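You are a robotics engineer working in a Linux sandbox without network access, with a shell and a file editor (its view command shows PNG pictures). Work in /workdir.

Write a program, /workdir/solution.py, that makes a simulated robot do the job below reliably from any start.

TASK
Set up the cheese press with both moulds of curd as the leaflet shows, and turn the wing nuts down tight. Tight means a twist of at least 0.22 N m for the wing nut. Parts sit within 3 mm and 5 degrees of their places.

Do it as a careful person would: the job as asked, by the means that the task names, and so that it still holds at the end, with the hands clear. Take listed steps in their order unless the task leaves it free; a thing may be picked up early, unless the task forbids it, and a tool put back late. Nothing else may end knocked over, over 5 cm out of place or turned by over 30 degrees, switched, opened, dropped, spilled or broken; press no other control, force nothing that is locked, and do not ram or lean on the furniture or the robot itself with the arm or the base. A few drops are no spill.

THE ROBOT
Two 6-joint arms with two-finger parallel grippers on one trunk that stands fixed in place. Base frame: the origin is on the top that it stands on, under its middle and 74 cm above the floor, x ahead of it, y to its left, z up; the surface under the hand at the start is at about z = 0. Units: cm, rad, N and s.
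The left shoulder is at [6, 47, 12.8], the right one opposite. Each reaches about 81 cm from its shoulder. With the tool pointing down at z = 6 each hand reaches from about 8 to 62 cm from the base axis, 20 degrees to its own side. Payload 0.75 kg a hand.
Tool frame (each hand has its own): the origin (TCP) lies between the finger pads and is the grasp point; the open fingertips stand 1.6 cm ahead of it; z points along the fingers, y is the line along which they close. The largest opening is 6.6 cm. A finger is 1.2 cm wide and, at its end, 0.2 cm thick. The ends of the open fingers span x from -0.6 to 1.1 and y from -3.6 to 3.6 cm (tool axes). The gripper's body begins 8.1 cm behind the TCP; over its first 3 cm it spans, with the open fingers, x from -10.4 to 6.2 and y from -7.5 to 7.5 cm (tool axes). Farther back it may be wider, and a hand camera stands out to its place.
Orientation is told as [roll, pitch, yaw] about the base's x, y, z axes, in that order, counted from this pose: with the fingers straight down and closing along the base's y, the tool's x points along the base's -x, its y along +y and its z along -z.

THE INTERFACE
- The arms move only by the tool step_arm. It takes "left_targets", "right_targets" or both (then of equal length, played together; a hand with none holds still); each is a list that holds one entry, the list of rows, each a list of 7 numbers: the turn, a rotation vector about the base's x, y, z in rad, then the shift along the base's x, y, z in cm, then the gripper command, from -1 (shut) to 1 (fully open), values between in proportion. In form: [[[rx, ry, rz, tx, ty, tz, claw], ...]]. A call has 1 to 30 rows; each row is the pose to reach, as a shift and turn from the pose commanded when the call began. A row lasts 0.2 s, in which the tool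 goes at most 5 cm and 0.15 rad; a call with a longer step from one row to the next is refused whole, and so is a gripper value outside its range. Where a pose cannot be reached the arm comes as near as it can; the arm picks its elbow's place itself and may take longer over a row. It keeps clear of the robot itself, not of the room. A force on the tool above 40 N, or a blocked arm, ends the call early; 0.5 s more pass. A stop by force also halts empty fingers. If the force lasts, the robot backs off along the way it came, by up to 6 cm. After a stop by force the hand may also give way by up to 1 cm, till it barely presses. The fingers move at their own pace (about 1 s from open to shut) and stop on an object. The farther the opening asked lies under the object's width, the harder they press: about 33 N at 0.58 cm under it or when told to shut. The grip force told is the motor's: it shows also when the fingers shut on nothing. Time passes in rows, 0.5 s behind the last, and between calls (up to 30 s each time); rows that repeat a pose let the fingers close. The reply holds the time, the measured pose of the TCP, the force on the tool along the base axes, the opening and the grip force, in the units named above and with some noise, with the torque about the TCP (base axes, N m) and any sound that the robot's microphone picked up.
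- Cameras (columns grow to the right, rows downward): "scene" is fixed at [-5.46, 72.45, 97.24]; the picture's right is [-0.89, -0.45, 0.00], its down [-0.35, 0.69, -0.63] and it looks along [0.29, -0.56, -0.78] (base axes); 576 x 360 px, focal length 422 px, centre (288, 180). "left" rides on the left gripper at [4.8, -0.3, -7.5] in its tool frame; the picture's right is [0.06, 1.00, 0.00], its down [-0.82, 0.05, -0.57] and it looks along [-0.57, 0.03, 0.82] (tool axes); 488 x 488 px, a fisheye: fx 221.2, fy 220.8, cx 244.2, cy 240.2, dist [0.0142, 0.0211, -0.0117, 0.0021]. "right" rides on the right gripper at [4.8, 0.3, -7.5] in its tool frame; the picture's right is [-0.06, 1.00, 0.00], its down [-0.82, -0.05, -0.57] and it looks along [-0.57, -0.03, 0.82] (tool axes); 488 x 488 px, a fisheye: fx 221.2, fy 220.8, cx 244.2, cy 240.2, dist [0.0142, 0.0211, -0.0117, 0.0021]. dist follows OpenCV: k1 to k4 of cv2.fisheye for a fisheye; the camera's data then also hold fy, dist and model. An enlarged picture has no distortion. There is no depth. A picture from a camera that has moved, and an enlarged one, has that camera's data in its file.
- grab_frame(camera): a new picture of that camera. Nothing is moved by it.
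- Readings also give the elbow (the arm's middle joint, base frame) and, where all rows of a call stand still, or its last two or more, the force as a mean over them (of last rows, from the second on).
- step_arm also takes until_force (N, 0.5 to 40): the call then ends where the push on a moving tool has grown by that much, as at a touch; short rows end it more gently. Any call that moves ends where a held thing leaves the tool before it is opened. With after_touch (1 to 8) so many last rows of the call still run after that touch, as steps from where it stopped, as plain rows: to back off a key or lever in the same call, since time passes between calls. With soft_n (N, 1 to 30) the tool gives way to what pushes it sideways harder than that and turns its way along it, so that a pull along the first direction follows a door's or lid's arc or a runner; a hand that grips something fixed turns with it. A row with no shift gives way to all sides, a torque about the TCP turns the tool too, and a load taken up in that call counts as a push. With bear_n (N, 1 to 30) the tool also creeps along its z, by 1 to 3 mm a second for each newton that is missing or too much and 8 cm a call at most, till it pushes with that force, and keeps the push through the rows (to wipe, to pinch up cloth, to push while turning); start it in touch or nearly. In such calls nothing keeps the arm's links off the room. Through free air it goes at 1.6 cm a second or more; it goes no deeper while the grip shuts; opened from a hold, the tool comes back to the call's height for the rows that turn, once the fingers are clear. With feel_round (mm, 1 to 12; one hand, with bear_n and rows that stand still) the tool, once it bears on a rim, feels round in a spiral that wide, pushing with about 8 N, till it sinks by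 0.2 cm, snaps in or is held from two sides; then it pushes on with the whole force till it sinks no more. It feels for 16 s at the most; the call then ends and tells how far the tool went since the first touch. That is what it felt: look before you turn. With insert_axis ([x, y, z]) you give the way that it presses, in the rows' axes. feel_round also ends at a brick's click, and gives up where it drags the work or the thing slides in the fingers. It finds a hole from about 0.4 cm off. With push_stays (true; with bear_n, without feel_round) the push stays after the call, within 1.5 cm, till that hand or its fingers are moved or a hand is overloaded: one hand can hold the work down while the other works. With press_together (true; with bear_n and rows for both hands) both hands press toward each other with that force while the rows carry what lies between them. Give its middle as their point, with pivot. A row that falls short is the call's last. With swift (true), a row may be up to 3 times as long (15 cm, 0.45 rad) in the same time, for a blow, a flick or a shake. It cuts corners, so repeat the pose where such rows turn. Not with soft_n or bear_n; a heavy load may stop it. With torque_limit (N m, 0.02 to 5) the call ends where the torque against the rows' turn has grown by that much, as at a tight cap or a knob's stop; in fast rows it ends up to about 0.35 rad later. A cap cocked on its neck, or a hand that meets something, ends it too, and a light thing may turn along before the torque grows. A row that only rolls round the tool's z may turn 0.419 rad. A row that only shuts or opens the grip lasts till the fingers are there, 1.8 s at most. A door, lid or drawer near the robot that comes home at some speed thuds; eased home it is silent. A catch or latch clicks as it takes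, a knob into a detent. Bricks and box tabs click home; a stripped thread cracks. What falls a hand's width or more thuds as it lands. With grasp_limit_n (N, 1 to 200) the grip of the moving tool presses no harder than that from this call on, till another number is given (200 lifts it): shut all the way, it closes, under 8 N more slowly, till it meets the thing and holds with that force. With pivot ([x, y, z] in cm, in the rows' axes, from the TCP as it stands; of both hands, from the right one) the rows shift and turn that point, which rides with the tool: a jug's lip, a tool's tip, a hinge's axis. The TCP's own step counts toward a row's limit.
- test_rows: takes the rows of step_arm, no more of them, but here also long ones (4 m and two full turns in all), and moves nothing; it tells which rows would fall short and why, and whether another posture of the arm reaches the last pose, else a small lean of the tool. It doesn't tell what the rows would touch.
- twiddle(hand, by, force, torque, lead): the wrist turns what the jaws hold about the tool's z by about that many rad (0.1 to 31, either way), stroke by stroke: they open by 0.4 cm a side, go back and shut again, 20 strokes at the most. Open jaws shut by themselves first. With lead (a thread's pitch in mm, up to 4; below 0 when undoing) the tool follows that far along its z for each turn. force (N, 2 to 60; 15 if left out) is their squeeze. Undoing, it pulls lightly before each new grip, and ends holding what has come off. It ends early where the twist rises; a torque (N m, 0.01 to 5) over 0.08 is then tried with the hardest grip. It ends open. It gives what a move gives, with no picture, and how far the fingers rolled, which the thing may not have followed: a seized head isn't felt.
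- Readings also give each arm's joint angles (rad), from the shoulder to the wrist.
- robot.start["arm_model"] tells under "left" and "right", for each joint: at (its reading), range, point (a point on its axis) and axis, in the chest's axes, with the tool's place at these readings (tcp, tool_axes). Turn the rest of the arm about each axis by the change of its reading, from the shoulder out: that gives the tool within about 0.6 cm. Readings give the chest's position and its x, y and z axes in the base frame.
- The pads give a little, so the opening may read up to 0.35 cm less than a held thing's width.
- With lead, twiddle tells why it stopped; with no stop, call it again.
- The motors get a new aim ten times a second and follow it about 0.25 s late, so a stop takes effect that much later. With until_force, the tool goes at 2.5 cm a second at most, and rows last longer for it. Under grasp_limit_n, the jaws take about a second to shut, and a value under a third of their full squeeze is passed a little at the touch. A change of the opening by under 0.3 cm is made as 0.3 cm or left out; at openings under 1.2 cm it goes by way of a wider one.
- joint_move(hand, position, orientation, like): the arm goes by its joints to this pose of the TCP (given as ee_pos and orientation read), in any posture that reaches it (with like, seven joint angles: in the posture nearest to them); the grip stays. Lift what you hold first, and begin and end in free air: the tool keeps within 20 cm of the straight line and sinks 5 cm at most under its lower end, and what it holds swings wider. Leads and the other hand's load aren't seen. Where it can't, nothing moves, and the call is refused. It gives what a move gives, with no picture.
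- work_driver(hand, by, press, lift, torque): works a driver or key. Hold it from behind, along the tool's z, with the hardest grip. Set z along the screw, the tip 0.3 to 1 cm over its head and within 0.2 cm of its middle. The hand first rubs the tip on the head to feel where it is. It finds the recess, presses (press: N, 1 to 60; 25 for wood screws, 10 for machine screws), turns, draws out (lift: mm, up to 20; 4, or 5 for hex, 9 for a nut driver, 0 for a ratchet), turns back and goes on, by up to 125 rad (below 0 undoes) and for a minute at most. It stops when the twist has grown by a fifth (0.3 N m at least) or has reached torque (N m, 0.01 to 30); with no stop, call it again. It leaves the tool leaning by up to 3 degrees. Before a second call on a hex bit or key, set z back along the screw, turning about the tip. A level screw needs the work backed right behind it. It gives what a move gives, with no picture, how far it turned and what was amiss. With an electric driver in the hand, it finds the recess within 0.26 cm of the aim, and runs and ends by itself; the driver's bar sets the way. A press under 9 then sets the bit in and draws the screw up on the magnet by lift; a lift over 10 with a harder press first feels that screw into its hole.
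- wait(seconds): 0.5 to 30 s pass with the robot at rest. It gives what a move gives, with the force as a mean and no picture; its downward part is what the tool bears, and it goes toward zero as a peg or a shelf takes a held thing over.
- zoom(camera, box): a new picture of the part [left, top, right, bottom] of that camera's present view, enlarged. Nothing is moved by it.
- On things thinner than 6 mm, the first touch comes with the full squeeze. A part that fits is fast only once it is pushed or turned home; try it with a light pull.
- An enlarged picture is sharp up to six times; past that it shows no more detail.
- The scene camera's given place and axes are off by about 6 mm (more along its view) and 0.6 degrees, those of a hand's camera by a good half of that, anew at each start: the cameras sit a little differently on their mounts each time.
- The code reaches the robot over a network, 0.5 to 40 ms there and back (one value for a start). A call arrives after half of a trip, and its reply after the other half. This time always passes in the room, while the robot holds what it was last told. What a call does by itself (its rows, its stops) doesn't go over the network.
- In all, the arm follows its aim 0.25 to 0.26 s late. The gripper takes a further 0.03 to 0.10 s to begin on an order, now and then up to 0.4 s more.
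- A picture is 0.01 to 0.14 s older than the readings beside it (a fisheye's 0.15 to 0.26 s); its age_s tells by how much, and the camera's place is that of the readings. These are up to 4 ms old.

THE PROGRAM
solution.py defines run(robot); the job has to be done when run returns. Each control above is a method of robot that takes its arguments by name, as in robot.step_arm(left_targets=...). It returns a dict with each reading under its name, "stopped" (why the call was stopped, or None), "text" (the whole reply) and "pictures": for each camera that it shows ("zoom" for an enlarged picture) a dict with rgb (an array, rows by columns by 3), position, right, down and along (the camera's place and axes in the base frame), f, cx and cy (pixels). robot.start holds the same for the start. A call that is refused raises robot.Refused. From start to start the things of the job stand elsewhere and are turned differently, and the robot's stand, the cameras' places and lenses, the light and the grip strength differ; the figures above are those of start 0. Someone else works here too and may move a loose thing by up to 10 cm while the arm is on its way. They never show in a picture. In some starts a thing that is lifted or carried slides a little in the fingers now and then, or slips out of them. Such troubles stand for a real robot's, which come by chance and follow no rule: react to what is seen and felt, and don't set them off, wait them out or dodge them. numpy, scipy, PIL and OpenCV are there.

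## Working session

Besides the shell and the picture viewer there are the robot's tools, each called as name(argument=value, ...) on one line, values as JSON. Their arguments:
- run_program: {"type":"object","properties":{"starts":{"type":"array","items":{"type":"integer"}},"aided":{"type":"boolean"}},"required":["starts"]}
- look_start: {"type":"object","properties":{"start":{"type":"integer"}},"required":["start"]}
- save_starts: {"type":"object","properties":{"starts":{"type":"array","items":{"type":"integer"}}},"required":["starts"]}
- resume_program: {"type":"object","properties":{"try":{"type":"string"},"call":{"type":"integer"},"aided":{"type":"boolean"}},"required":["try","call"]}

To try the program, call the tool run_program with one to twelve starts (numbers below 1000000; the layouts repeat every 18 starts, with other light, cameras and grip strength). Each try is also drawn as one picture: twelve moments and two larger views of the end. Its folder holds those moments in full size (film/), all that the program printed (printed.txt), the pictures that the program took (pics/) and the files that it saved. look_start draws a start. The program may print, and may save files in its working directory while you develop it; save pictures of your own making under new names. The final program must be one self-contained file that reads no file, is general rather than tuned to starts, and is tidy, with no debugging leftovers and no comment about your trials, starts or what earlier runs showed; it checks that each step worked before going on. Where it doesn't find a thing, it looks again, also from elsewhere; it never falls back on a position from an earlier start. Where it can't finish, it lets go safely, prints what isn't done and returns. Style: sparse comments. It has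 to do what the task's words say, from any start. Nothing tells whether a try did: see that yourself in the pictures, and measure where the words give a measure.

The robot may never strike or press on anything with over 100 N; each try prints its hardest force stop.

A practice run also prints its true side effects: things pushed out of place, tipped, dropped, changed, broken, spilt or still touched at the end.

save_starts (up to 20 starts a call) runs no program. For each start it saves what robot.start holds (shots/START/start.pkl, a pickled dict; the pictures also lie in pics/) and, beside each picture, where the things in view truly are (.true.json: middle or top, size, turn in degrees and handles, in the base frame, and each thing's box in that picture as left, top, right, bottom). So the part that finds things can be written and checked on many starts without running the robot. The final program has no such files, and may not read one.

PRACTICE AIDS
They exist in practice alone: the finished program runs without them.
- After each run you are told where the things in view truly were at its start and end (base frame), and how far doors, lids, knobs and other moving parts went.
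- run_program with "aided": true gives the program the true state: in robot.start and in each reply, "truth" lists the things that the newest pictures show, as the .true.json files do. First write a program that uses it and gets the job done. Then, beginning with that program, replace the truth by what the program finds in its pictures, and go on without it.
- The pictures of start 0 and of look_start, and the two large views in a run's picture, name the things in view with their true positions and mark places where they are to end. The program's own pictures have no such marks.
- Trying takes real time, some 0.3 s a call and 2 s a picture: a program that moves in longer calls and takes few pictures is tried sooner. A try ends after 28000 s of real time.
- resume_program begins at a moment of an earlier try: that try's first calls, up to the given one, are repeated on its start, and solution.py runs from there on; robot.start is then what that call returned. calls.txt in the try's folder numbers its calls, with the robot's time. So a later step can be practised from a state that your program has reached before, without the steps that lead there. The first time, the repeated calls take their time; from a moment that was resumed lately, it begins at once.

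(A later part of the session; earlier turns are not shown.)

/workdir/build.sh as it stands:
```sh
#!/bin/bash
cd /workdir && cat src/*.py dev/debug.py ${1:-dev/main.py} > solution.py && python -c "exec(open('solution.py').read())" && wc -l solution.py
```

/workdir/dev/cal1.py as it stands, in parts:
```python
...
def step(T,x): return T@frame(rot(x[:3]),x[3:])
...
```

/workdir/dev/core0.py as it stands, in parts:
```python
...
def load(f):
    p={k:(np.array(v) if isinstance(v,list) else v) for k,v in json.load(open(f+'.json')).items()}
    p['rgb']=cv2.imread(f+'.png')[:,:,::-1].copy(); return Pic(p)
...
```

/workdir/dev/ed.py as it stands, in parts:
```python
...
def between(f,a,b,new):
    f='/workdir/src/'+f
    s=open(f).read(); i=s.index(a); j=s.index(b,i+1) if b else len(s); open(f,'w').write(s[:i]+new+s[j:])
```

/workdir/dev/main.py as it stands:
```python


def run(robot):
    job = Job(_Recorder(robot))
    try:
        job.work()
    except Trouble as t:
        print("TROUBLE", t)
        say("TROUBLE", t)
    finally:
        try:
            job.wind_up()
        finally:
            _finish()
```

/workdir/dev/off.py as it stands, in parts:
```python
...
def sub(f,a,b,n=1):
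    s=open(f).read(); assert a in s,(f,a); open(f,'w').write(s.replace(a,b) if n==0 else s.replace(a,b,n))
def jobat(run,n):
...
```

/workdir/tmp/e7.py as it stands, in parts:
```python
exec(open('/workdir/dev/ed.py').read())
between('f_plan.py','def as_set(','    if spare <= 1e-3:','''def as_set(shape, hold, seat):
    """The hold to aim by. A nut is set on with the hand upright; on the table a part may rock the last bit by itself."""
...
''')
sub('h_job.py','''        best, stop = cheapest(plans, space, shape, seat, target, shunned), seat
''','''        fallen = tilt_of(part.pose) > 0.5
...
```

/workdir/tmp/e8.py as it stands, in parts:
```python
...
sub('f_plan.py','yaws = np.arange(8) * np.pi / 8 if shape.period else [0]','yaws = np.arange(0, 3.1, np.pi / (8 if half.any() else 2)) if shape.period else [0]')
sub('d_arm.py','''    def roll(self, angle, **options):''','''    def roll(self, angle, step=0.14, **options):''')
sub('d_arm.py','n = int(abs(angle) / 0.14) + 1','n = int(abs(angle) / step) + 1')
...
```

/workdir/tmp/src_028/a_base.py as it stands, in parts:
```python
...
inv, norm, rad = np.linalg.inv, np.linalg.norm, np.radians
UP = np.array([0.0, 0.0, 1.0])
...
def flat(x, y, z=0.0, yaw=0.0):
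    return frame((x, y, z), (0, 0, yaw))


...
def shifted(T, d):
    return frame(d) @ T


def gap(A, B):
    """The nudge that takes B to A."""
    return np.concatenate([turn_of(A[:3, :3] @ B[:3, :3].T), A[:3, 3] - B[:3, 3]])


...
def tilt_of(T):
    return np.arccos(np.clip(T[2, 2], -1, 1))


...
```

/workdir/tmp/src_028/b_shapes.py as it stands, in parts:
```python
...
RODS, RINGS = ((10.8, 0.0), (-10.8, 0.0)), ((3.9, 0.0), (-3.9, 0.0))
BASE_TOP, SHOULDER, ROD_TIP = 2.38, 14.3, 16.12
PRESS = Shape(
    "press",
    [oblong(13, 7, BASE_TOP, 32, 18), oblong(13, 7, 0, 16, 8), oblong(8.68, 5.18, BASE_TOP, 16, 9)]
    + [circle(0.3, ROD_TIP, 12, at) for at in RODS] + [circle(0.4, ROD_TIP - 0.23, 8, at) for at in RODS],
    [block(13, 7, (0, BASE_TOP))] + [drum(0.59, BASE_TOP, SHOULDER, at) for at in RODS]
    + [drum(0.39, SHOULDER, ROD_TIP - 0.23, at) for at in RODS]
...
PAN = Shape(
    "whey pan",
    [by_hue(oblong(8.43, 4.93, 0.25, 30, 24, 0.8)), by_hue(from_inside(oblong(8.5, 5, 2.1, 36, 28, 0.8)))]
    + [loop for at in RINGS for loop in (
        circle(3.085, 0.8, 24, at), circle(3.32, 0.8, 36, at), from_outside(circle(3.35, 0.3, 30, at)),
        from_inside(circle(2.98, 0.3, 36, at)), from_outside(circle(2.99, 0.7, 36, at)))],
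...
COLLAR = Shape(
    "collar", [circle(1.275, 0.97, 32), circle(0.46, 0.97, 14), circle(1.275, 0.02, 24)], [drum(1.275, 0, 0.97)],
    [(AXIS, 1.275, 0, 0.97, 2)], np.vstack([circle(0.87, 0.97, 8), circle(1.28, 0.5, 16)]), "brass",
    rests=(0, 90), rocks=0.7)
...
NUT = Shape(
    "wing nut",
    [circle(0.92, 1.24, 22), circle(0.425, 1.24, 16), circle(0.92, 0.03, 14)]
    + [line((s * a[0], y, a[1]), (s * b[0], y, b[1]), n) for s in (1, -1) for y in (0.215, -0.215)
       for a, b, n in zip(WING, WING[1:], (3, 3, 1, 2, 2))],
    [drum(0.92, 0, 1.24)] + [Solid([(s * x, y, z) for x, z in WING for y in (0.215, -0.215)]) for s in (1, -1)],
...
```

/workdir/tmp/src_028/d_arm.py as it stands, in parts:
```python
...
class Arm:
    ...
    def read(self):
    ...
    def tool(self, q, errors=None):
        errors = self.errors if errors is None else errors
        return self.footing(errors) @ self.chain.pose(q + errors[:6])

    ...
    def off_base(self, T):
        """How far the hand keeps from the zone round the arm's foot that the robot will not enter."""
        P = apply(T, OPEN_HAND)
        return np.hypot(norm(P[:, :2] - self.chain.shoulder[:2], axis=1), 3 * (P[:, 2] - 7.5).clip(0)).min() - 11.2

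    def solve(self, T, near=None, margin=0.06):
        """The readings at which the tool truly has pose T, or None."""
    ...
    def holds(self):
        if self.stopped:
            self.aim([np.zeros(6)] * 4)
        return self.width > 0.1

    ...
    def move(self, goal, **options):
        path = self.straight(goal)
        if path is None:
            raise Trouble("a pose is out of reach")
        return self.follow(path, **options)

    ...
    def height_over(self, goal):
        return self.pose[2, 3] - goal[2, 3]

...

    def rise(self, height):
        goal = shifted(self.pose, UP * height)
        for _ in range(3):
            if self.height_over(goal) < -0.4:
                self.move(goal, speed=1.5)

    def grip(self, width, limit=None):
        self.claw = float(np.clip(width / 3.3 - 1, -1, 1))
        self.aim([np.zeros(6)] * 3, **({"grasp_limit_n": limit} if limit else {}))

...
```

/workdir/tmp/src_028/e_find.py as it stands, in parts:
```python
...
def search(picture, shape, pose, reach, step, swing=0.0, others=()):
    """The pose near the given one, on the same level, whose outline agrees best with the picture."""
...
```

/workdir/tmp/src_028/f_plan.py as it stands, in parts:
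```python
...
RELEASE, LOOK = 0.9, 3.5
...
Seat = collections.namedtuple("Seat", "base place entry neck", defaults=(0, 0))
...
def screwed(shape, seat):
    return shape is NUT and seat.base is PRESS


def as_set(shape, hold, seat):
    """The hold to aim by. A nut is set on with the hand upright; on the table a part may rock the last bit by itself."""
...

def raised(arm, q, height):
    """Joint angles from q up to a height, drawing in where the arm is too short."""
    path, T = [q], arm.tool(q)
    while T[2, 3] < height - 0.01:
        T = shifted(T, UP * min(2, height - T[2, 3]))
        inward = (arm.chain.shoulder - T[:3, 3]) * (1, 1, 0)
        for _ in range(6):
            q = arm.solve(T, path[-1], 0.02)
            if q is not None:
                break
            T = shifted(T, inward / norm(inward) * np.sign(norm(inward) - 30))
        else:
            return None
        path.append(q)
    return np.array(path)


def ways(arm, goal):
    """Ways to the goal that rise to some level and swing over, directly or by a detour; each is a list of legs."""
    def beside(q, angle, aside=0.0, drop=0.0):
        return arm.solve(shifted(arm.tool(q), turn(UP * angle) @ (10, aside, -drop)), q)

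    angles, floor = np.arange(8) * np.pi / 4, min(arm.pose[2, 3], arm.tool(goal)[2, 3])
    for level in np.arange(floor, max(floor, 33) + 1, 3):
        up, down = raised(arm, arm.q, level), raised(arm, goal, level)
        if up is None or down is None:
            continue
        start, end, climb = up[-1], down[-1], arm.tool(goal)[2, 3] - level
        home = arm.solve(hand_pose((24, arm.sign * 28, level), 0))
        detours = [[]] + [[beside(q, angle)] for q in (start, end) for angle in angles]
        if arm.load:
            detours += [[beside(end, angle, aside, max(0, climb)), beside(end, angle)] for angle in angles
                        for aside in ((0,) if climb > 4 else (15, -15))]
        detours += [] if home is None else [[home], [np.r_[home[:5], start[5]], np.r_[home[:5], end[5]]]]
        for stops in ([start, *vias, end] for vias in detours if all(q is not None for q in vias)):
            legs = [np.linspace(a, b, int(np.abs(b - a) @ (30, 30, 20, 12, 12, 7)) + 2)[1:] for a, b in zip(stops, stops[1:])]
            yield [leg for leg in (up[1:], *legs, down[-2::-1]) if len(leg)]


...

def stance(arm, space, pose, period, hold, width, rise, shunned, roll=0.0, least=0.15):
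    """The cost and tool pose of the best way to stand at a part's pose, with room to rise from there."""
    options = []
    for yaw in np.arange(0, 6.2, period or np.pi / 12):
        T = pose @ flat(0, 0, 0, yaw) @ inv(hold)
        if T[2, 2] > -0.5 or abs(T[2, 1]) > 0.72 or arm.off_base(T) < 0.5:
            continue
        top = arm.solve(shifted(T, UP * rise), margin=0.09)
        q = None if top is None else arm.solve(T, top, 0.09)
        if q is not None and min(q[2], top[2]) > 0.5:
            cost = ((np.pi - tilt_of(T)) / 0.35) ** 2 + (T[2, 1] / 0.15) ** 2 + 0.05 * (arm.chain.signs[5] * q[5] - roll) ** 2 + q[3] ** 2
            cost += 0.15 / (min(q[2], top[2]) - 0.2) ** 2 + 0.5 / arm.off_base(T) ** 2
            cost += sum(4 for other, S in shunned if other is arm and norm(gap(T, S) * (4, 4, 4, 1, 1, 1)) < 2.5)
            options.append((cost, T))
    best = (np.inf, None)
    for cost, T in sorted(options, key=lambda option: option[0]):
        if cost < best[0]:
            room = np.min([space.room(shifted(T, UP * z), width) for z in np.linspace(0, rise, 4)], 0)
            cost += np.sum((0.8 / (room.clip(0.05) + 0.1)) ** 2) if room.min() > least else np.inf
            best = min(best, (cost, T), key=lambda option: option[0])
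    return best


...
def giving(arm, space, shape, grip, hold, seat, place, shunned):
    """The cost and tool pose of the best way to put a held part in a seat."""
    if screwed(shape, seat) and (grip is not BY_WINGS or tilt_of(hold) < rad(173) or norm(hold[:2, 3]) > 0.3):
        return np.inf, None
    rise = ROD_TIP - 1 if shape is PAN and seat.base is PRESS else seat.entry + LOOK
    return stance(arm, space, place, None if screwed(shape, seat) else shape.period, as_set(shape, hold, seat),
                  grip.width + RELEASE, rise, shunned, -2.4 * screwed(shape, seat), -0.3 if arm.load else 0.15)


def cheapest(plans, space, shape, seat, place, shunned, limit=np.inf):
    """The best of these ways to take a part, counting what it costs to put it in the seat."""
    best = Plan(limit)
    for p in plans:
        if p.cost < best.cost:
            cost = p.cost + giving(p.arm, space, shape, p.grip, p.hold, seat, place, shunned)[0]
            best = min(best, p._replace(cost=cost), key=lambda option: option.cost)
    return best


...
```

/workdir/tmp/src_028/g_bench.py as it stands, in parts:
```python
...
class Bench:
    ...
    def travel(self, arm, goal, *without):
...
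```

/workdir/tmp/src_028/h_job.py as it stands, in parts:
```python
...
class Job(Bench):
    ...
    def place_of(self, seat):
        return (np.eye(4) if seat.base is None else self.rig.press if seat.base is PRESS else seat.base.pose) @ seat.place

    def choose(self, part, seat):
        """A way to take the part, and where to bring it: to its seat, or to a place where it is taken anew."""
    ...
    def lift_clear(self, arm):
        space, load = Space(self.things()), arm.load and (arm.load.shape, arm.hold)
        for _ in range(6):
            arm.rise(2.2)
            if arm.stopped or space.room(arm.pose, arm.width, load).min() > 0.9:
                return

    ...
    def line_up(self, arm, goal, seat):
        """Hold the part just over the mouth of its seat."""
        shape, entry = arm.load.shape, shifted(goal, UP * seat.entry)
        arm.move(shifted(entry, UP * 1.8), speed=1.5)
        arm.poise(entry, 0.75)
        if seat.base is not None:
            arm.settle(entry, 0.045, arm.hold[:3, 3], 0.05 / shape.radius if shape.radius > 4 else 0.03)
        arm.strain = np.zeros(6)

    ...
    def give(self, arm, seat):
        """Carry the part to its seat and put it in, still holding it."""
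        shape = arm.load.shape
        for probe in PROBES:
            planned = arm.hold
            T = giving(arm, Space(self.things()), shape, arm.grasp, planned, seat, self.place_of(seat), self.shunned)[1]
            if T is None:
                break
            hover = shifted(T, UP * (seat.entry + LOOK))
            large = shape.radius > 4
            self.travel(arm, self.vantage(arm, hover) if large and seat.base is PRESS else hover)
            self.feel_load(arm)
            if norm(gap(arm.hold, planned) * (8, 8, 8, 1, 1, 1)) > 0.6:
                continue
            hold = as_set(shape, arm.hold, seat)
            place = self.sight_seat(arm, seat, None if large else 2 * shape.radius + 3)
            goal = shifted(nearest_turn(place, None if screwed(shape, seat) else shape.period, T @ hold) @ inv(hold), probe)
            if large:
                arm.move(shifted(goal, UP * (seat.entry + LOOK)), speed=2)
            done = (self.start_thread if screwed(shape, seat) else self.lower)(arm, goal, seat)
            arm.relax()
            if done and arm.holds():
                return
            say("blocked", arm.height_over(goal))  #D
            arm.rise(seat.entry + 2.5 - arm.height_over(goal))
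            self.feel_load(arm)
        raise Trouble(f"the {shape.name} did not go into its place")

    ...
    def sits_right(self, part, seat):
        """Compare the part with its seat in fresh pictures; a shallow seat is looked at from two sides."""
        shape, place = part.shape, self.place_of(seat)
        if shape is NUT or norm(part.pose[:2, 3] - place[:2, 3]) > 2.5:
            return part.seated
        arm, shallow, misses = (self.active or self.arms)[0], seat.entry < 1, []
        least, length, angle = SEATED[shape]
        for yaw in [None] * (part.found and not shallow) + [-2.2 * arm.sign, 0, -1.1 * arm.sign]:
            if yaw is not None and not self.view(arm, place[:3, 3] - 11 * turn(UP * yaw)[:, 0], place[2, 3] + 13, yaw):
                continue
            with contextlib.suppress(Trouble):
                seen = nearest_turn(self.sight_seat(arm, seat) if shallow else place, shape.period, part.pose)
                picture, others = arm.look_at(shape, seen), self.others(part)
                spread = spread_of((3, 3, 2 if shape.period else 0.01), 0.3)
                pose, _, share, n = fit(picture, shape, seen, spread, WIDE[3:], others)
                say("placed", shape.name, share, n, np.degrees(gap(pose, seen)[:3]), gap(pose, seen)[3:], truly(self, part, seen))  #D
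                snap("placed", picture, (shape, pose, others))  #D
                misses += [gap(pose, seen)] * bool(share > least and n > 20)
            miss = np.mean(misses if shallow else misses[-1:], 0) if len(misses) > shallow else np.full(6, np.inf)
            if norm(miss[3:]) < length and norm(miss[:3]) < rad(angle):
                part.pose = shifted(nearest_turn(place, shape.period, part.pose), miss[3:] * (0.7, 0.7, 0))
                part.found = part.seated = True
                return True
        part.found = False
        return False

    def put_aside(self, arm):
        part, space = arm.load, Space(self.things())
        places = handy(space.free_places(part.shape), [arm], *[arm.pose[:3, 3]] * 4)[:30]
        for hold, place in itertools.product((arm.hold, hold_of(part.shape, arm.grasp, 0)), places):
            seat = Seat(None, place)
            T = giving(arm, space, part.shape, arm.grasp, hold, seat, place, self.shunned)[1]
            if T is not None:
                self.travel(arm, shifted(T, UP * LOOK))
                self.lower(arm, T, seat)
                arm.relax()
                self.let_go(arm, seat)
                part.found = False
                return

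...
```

```bash
cd /workdir && for r in 023_start147 023_start145 022_start138; do echo == $r; awk '/plan whey/{f=1} /plan mould/{f=0} f' runs/$r/notes.txt | grep -v -E "settle|confirm" | cut -c1-140 | tail -n 46 | grep -v -E "hold"; done; python - <<'EOF'
import re,glob
seen={}
for f in glob.glob('/workdir/runs/0[12]*_start*/notes.txt'):
    n=int(re.search(r'start(\d+)',f)[1])%18
    m=re.search(r'placed bar.*true \[(.*?)\]',open(f).read())
    if m: seen[n]=m[1]
print(sorted(seen.items()))
EOF
```

```text
== 023_start147
[96]   down 0.41 [ 0.1  -0.06  0.38] [-0.7  1.1 10.5] 
[97] blocked 0.42
[103] seat press 1.00 47 [ 0.13 -0.06  0.09]
[115] entry 0.58 [-0.59  0.37  0.17] [ 0.07 -0.11  0.52] [-0.8  1.4  3.1]
[116]   down 0.13 [ 0.08 -0.19  0.35] [-1.1  0.3  7.7] 
[117]   down 0.42 [ 0.08 -0.2   0.34] [-0.7  2.2 12.3] 
[118] blocked 0.38
[124] seat press 1.00 57 [ 0.12 -0.03  0.14]
[132] entry 0.58 [-0.17  0.34 -0.16] [0.01 0.06 0.54] [-1.8  2.6  1.5]
[133]   down 0.13 [ 0.03 -0.07  0.37] [-0.8  0.   5.4] 
[134]   down 0.33 [ 0.06 -0.11  0.28] [-0.4 -1.1 12.1] 
[135] blocked 0.35
[141] seat press 1.00 53 [ 0.14 -0.    0.1 ]
[153] entry 0.58 [-0.96 -0.13 -0.31] [-0.05 -0.19  0.69] [ 0.  -0.6 -0.2]
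[154]   down 0.00 [-0.06 -0.16  0.34] [-1.5  0.7  4.6] 
[155]   down 0.30 [-0.06 -0.16  0.34] [-1.4  1.4 10.3] 
[156] blocked 0.39
[162] seat press 1.00 51 [ 0.12 -0.01  0.12]
[166] entry 0.58 [-0.27 -0.11  0.29] [-0.02  0.07  0.72] [-1.1  1.5  7. ]
[167]   down 0.29 [-0.02  0.06  0.71] [-1.2  2.  12.4] 
[168] blocked 0.71
[174] seat press 1.00 52 [ 0.12 -0.05  0.1 ]
[186] entry 0.58 [-0.4   0.09  0.48] [-0.08 -0.01  0.76] [0.1 0.6 3. ]
[187]   down 0.21 [-0.07 -0.02  0.67] [-0.3  2.2 10.1] 
[188]   down 0.51 [-0.06 -0.04  0.68] [-0.2  0.8 14.9] 
[189] blocked 0.73
[195] seat press 1.00 52 [ 0.14 -0.04  0.14]
[207] entry 0.58 [-0.31 -0.54  0.05] [ 0.04 -0.03  0.36] [-0.9  0.4  0.2]
[208]   down 0.00 [-0.02  0.1   0.  ] [ 1.8 -2.2  8.2] 
[209]   down 0.25 [-0.02  0.1   0.01] [ 1.2 -1.9 10.6] 
[217] seat press 1.00 79 [ 0.1  0.  -0. ]
[218] placed whey pan 1.00 63 [-0.11  0.42 -0.11] [-0.01  0.13  0.17] true [25.0, 0.1, 3.0] y-90 t0
[222] seat press 0.97 101 [0.09 0.13 0.01]
[223] placed whey pan 0.70 205 [ 0.75 -3.41  0.3 ] [-0.17  0.05  0.19] true [25.0, 0.1, 3.0] y-90 t0
== 023_start145
[71] plan whey pan left 2.97 0.28 lean 0.00 0.00  [25.92 34.36  2.71]
[79] take [-0.03 -0.06 -0.12]
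[90] seat press 1.00 40 [0.02 0.02 0.08]
[94] entry 0.58 [-0.2  -0.39 -0.33] [-0.02 -0.02  0.57] [-0.6  2.6  3.8]
[95]   down 0.12 [-0.01 -0.07  0.4 ] [0.3 0.1 9.8] 
[96]   down 0.41 [-0.01 -0.07  0.39] [-1.   0.1 15.5] 
[97] blocked 0.35
[103] seat press 1.00 40 [ 0.06 -0.02  0.12]
[107] entry 0.58 [ 0.06 -0.11 -0.03] [-0.01  0.08  0.46] [-0.8  2.   2.8]
[108]   down 0.19 [0.03 0.04 0.35] [-1.3 -0.6 12.4] 
[109]   down 0.49 [0.04 0.04 0.36] [-3.3  1.1 16.4] 
[110] blocked 0.35
[116] seat press 1.00 40 [0.06 0.03 0.13]
[120] entry 0.58 [-0.28 -0.01  0.05] [-0.02 -0.05  0.48] [-0.9  0.7  4.4]
[121]   down 0.12 [-0.03 -0.02  0.29] [-1.4  0.8 11.9] 
[122]   down 0.42 [-0.02 -0.02  0.29] [-2.   3.  15.6] 
[123] blocked 0.31
[129] seat press 1.00 48 [ 0.06 -0.    0.15]
[133] entry 0.58 [-0.23 -0.27  0.27] [-0.01 -0.02  0.73] [0.1 1.9 5.6]
[134]   down 0.19 [ 0.04 -0.08  0.63] [-0.5  0.9  9.1] 
[135]   down 0.38 [ 0.05 -0.17  0.52] [-2.5  2.3 11.4] 
[136] blocked 0.52
[142] seat press 1.00 49 [0.05 0.01 0.1 ]
[148] entry 0.58 [0.12 0.1  0.03] [-0.04  0.04  0.29] [0.3 0.9 0.1]
[149]   down 0.12 [-0.02 -0.01  0.11] [-0.2 -1.3 -0.1] 
[150]   down 0.35 [ 0.01 -0.01  0.05] [-0.6 -0.9 11.1] 
[158] seat press 0.97 90 [0.04 0.05 0.07]
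[159] placed whey pan 0.93 27 [-0.72 -2.19 -0.42] [0.01 0.1  0.14] true [30.0, 10.0, 3.0] y90 t0
[163] seat press 0.93 103 [0.06 0.06 0.04]
[164] placed whey pan 0.94 190 [ 0.   -0.44 -0.04] [-0.01  0.07  0.13] true [30.0, 10.0, 3.0] y90 t0
== 022_start138
[73] plan whey pan left 3.07 0.28 lean 0.00 0.00  [14.38 22.76  2.51]
[80] take [-0.    0.05 -0.13]
[89] seat press 1.00 34 [0.09 0.02 0.14]
[95] entry 0.58 [-0.67 -0.46 -0.13] [ 0.04 -0.14  0.59] [0.1 0.5 2.1]
[96]   down 0.07 [ 0.03 -0.08  0.36] [ 0.8 -2.7  8.3] 
[97]   down 0.36 [ 0.04 -0.08  0.36] [ 0.1 -1.5 12.2] 
[98] blocked 0.32
[104] seat press 1.00 37 [ 0.09 -0.02  0.13]
[116] entry 0.58 [-0.51 -0.22  0.13] [-0.12 -0.05  0.5 ] [-1.9  3.1  1.1]
[117]   down 0.15 [-0.12 -0.08  0.36] [ 2.  -1.6  9.9] 
[118]   down 0.45 [-0.12 -0.09  0.36] [ 0.5 -1.  10.2] 
[119] blocked 0.34
[125] seat press 1.00 38 [0.06 0.03 0.05]
[130] entry 0.58 [ 0.66  0.69 -0.11] [-0.06  0.19  0.07] [-0.2 -1.7  2.7]
[131]   down 0.24 [-0.08  0.19  0.01] [ 1.1 -3.6 11. ] 
[140] seat press 0.99 71 [0.04 0.11 0.02]
[141] placed whey pan 1.00 20 [ 0.34 -0.5  -0.41] [-0.07 -0.    0.1 ] true [29.9, 0.1, 3.0] y-90 t0
[145] seat press 0.99 100 [ 0.05 -0.    0.07]
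[146] placed whey pan 0.87 188 [ 0.09 -0.84 -0.3 ] [-0.09  0.14  0.1 ] true [29.9, 0.1, 3.0] y-90 t0
[150] seat press 0.74 209 [ 0.04  0.12 -0.06]
[151] placed whey pan 0.59 244 [-1.37  0.77 -1.12] [-0.1   0.38  0.3 ] true [29.9, 0.1, 3.0] y-90 t0
[(0, '25.0, 0.0, 10.2'), (1, '30.0, 10.0, 10.2'), (2, '30.1, 0.0, 10.2'), (5, '29.9, 0.0, 10.2'), (6, '30.0, 0.0, 10.2'), (7, '25.0, -5.1, 10.2'), (8, '20.0, 0.0, 10.5'), (9, '25.0, -0.1, 10.2'), (10, '20.0, -0.1, 10.2'), (11, '30.0, 10.1, 10.2'), (12, '30.0, -0.1, 10.2'), (13, '20.0, -5.1, 10.2'), (14, '25.0, 5.0, 10.2'), (15, '30.0, 10.0, 10.2'), (16, '25.0, -5.1, 10.2'), (17, '25.0, 4.9, 10.2')]
```

```bash
cd /workdir && python - <<'EOF'
exec(open('/workdir/dev/ed.py').read())
between('f_plan.py','def stance(','    best = (np.inf, None)','''def stance(arm, space, pose, period, hold, width, rise, shunned, roll=0.0, needed=None):
    """The cost and tool pose of the best way to stand at a part's pose, with room to rise from there.

    At a pinch it will do that the arm can rise straight by what is needed, and has to draw in above that.
    """
    options, demands = [], [(0, rise, 0.09, 0.5)] + [(6, needed, 0.03, 0.3)] * bool(needed)
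    for yaw in np.arange(0, 6.2, period or np.pi / 12):
        T = pose @ flat(0, 0, 0, yaw) @ inv(hold)
        if T[2, 2] > -0.5 or abs(T[2, 1]) > 0.72 or arm.off_base(T) < 0.5:
            continue
        for cost, height, margin, bend in demands:
            top = arm.solve(shifted(T, UP * height), margin=margin)
            q = None if top is None else arm.solve(T, top, margin)
            if q is not None and min(q[2], top[2]) > bend:
                cost += ((np.pi - tilt_of(T)) / 0.35) ** 2 + (T[2, 1] / 0.15) ** 2 + q[3] ** 2 + 0.5 / arm.off_base(T) ** 2
                cost += 0.05 * (arm.chain.signs[5] * q[5] - roll) ** 2 + 0.15 / (min(q[2], top[2]) - 0.2) ** 2
                cost += sum(4 for other, S in shunned if other is arm and norm(gap(T, S) * (4, 4, 4, 1, 1, 1)) < 2.5)
                options.append((cost, T))
                break
''')
sub('f_plan.py','    best = (np.inf, None)\n','    best, least = (np.inf, None), -0.3 if arm.load else 0.15\n')
between('f_plan.py','    rise = ROD_TIP - 1 if shape is PAN','def cheapest(','''    rise, needed = (ROD_TIP - 1, None) if shape is PAN and seat.base is PRESS else (seat.entry + LOOK, seat.entry + 1)
    cost, T = stance(arm, space, place, None if screwed(shape, seat) else shape.period, as_set(shape, hold, seat),
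                     grip.width + RELEASE, rise, shunned, -2.4 * screwed(shape, seat), needed)
    stretch = norm(place[:2, 3] - arm.chain.shoulder[:2]) - 52 if shape is COLLAR and seat.base else 0
    return cost + (max(0, stretch) / 3) ** 2, T


''')
between('f_plan.py','def raised(','def ways(','')
sub('f_plan.py','raised(arm, arm.q, level), raised(arm, goal, level)','arm.raised(arm.q, level), arm.raised(goal, level)')
between('d_arm.py','    def rise(self','    def grip(self','''    def raised(self, q, height):
        """Joint angles from q up to a height, drawing in where the arm is too short; or None."""
        path, T = [q], self.tool(q)
        while T[2, 3] < height - 0.01:
            T = shifted(T, UP * min(2, height - T[2, 3]))
            inward = (self.chain.shoulder - T[:3, 3]) * (1, 1, 0)
            for _ in range(6):
                q = self.solve(T, path[-1], 0.035)
                if q is not None:
                    break
                T = shifted(T, inward / norm(inward) * np.sign(norm(inward) - 30))
            else:
                return None
            path.append(q)
        return np.array(path)

    def over(self, T, height):
        """The pose that far above T, or the nearest one that the arm reaches."""
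        q = self.solve(T, margin=0.01)
        path = None if q is None else self.raised(q, T[2, 3] + height)
        return shifted(T, UP * height) if path is None else self.tool(path[-1])

    def rise(self, height):
        goal = self.over(self.pose, height)
        for _ in range(3):
            if self.height_over(goal) < -0.4:
                self.move(goal, speed=1.5)

''')
sub('h_job.py','arm.move(shifted(entry, UP * 1.8), speed=1.5)','arm.move(arm.over(entry, 1.8), speed=1.5)')
sub('h_job.py','hover = shifted(T, UP * (seat.entry + LOOK))','hover = arm.over(T, seat.entry + LOOK)')
sub('h_job.py','arm.move(shifted(goal, UP * (seat.entry + LOOK)), speed=2)','arm.move(arm.over(goal, seat.entry + LOOK), speed=2)')
sub('h_job.py','self.travel(arm, shifted(T, UP * LOOK))','self.travel(arm, arm.over(T, LOOK))')
sub('h_job.py','''                with contextlib.suppress(Trouble):
                    if arm.load and arm.holds():
                        self.lift_clear(arm)
                        self.put_aside(arm)
''','''                for step in (self.lift_clear, self.put_aside):
                    with contextlib.suppress(Trouble):
                        if arm.load and arm.holds():
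                            step(arm)
''')
EOF
cat > dev/t26.py <<'EOF'
exec(open('/workdir/dev/off.py').read())
job=jobat('029_start155',646); part=[p for p in job.parts if p.shape is NUT and not p.seated][0]
for dx in (0,0.5,1,1.5,2,2.5,3):
    seat=Seat(PRESS,flat(*RODS[1],15.3),ROD_TIP-15.3,SHOULDER-15.3)
    job.rig.state[-3]=30.57+dx*2
    c,stop=job.choose(part,seat); print(job.place_of(seat)[:2,3],c.arm and c.arm.side,c.cost,stop is seat)
job=jobat('029_start154',[k for k in pickle.load(open('runs/029_start154/states.pkl','rb')) if k<=453][-1]); part=[p for p in job.parts if p.shape is COLLAR and not p.seated][0]
for at in RODS:
    seat=Seat(PRESS,flat(*at,14.3),ROD_TIP-14.3,0)
    c,stop=job.choose(part,seat); print(job.place_of(seat)[:2,3],c.arm and c.arm.side,c.cost,stop is seat)
EOF
python dev/t26.py
```

```text
[30.6  -0.87] right 7.503600996338761 True
[31.6  -0.87] right 7.770027263672838 True
[32.6  -0.87] right 8.111710662033925 True
[33.6  -0.87] right 9.340169054339334 True
[34.6  -0.87] None inf True
[35.6  -0.87] None inf True
[36.6  -0.87] None inf True
[20.24 10.47] right 5.980046423985051 False
[ 20.13 -11.13] right 3.970512428857934 True
```

```bash
cd /workdir && ./build.sh && rm -rf tmp/src_030 && cp -r src tmp/src_030
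```

```text
2035 solution.py
```

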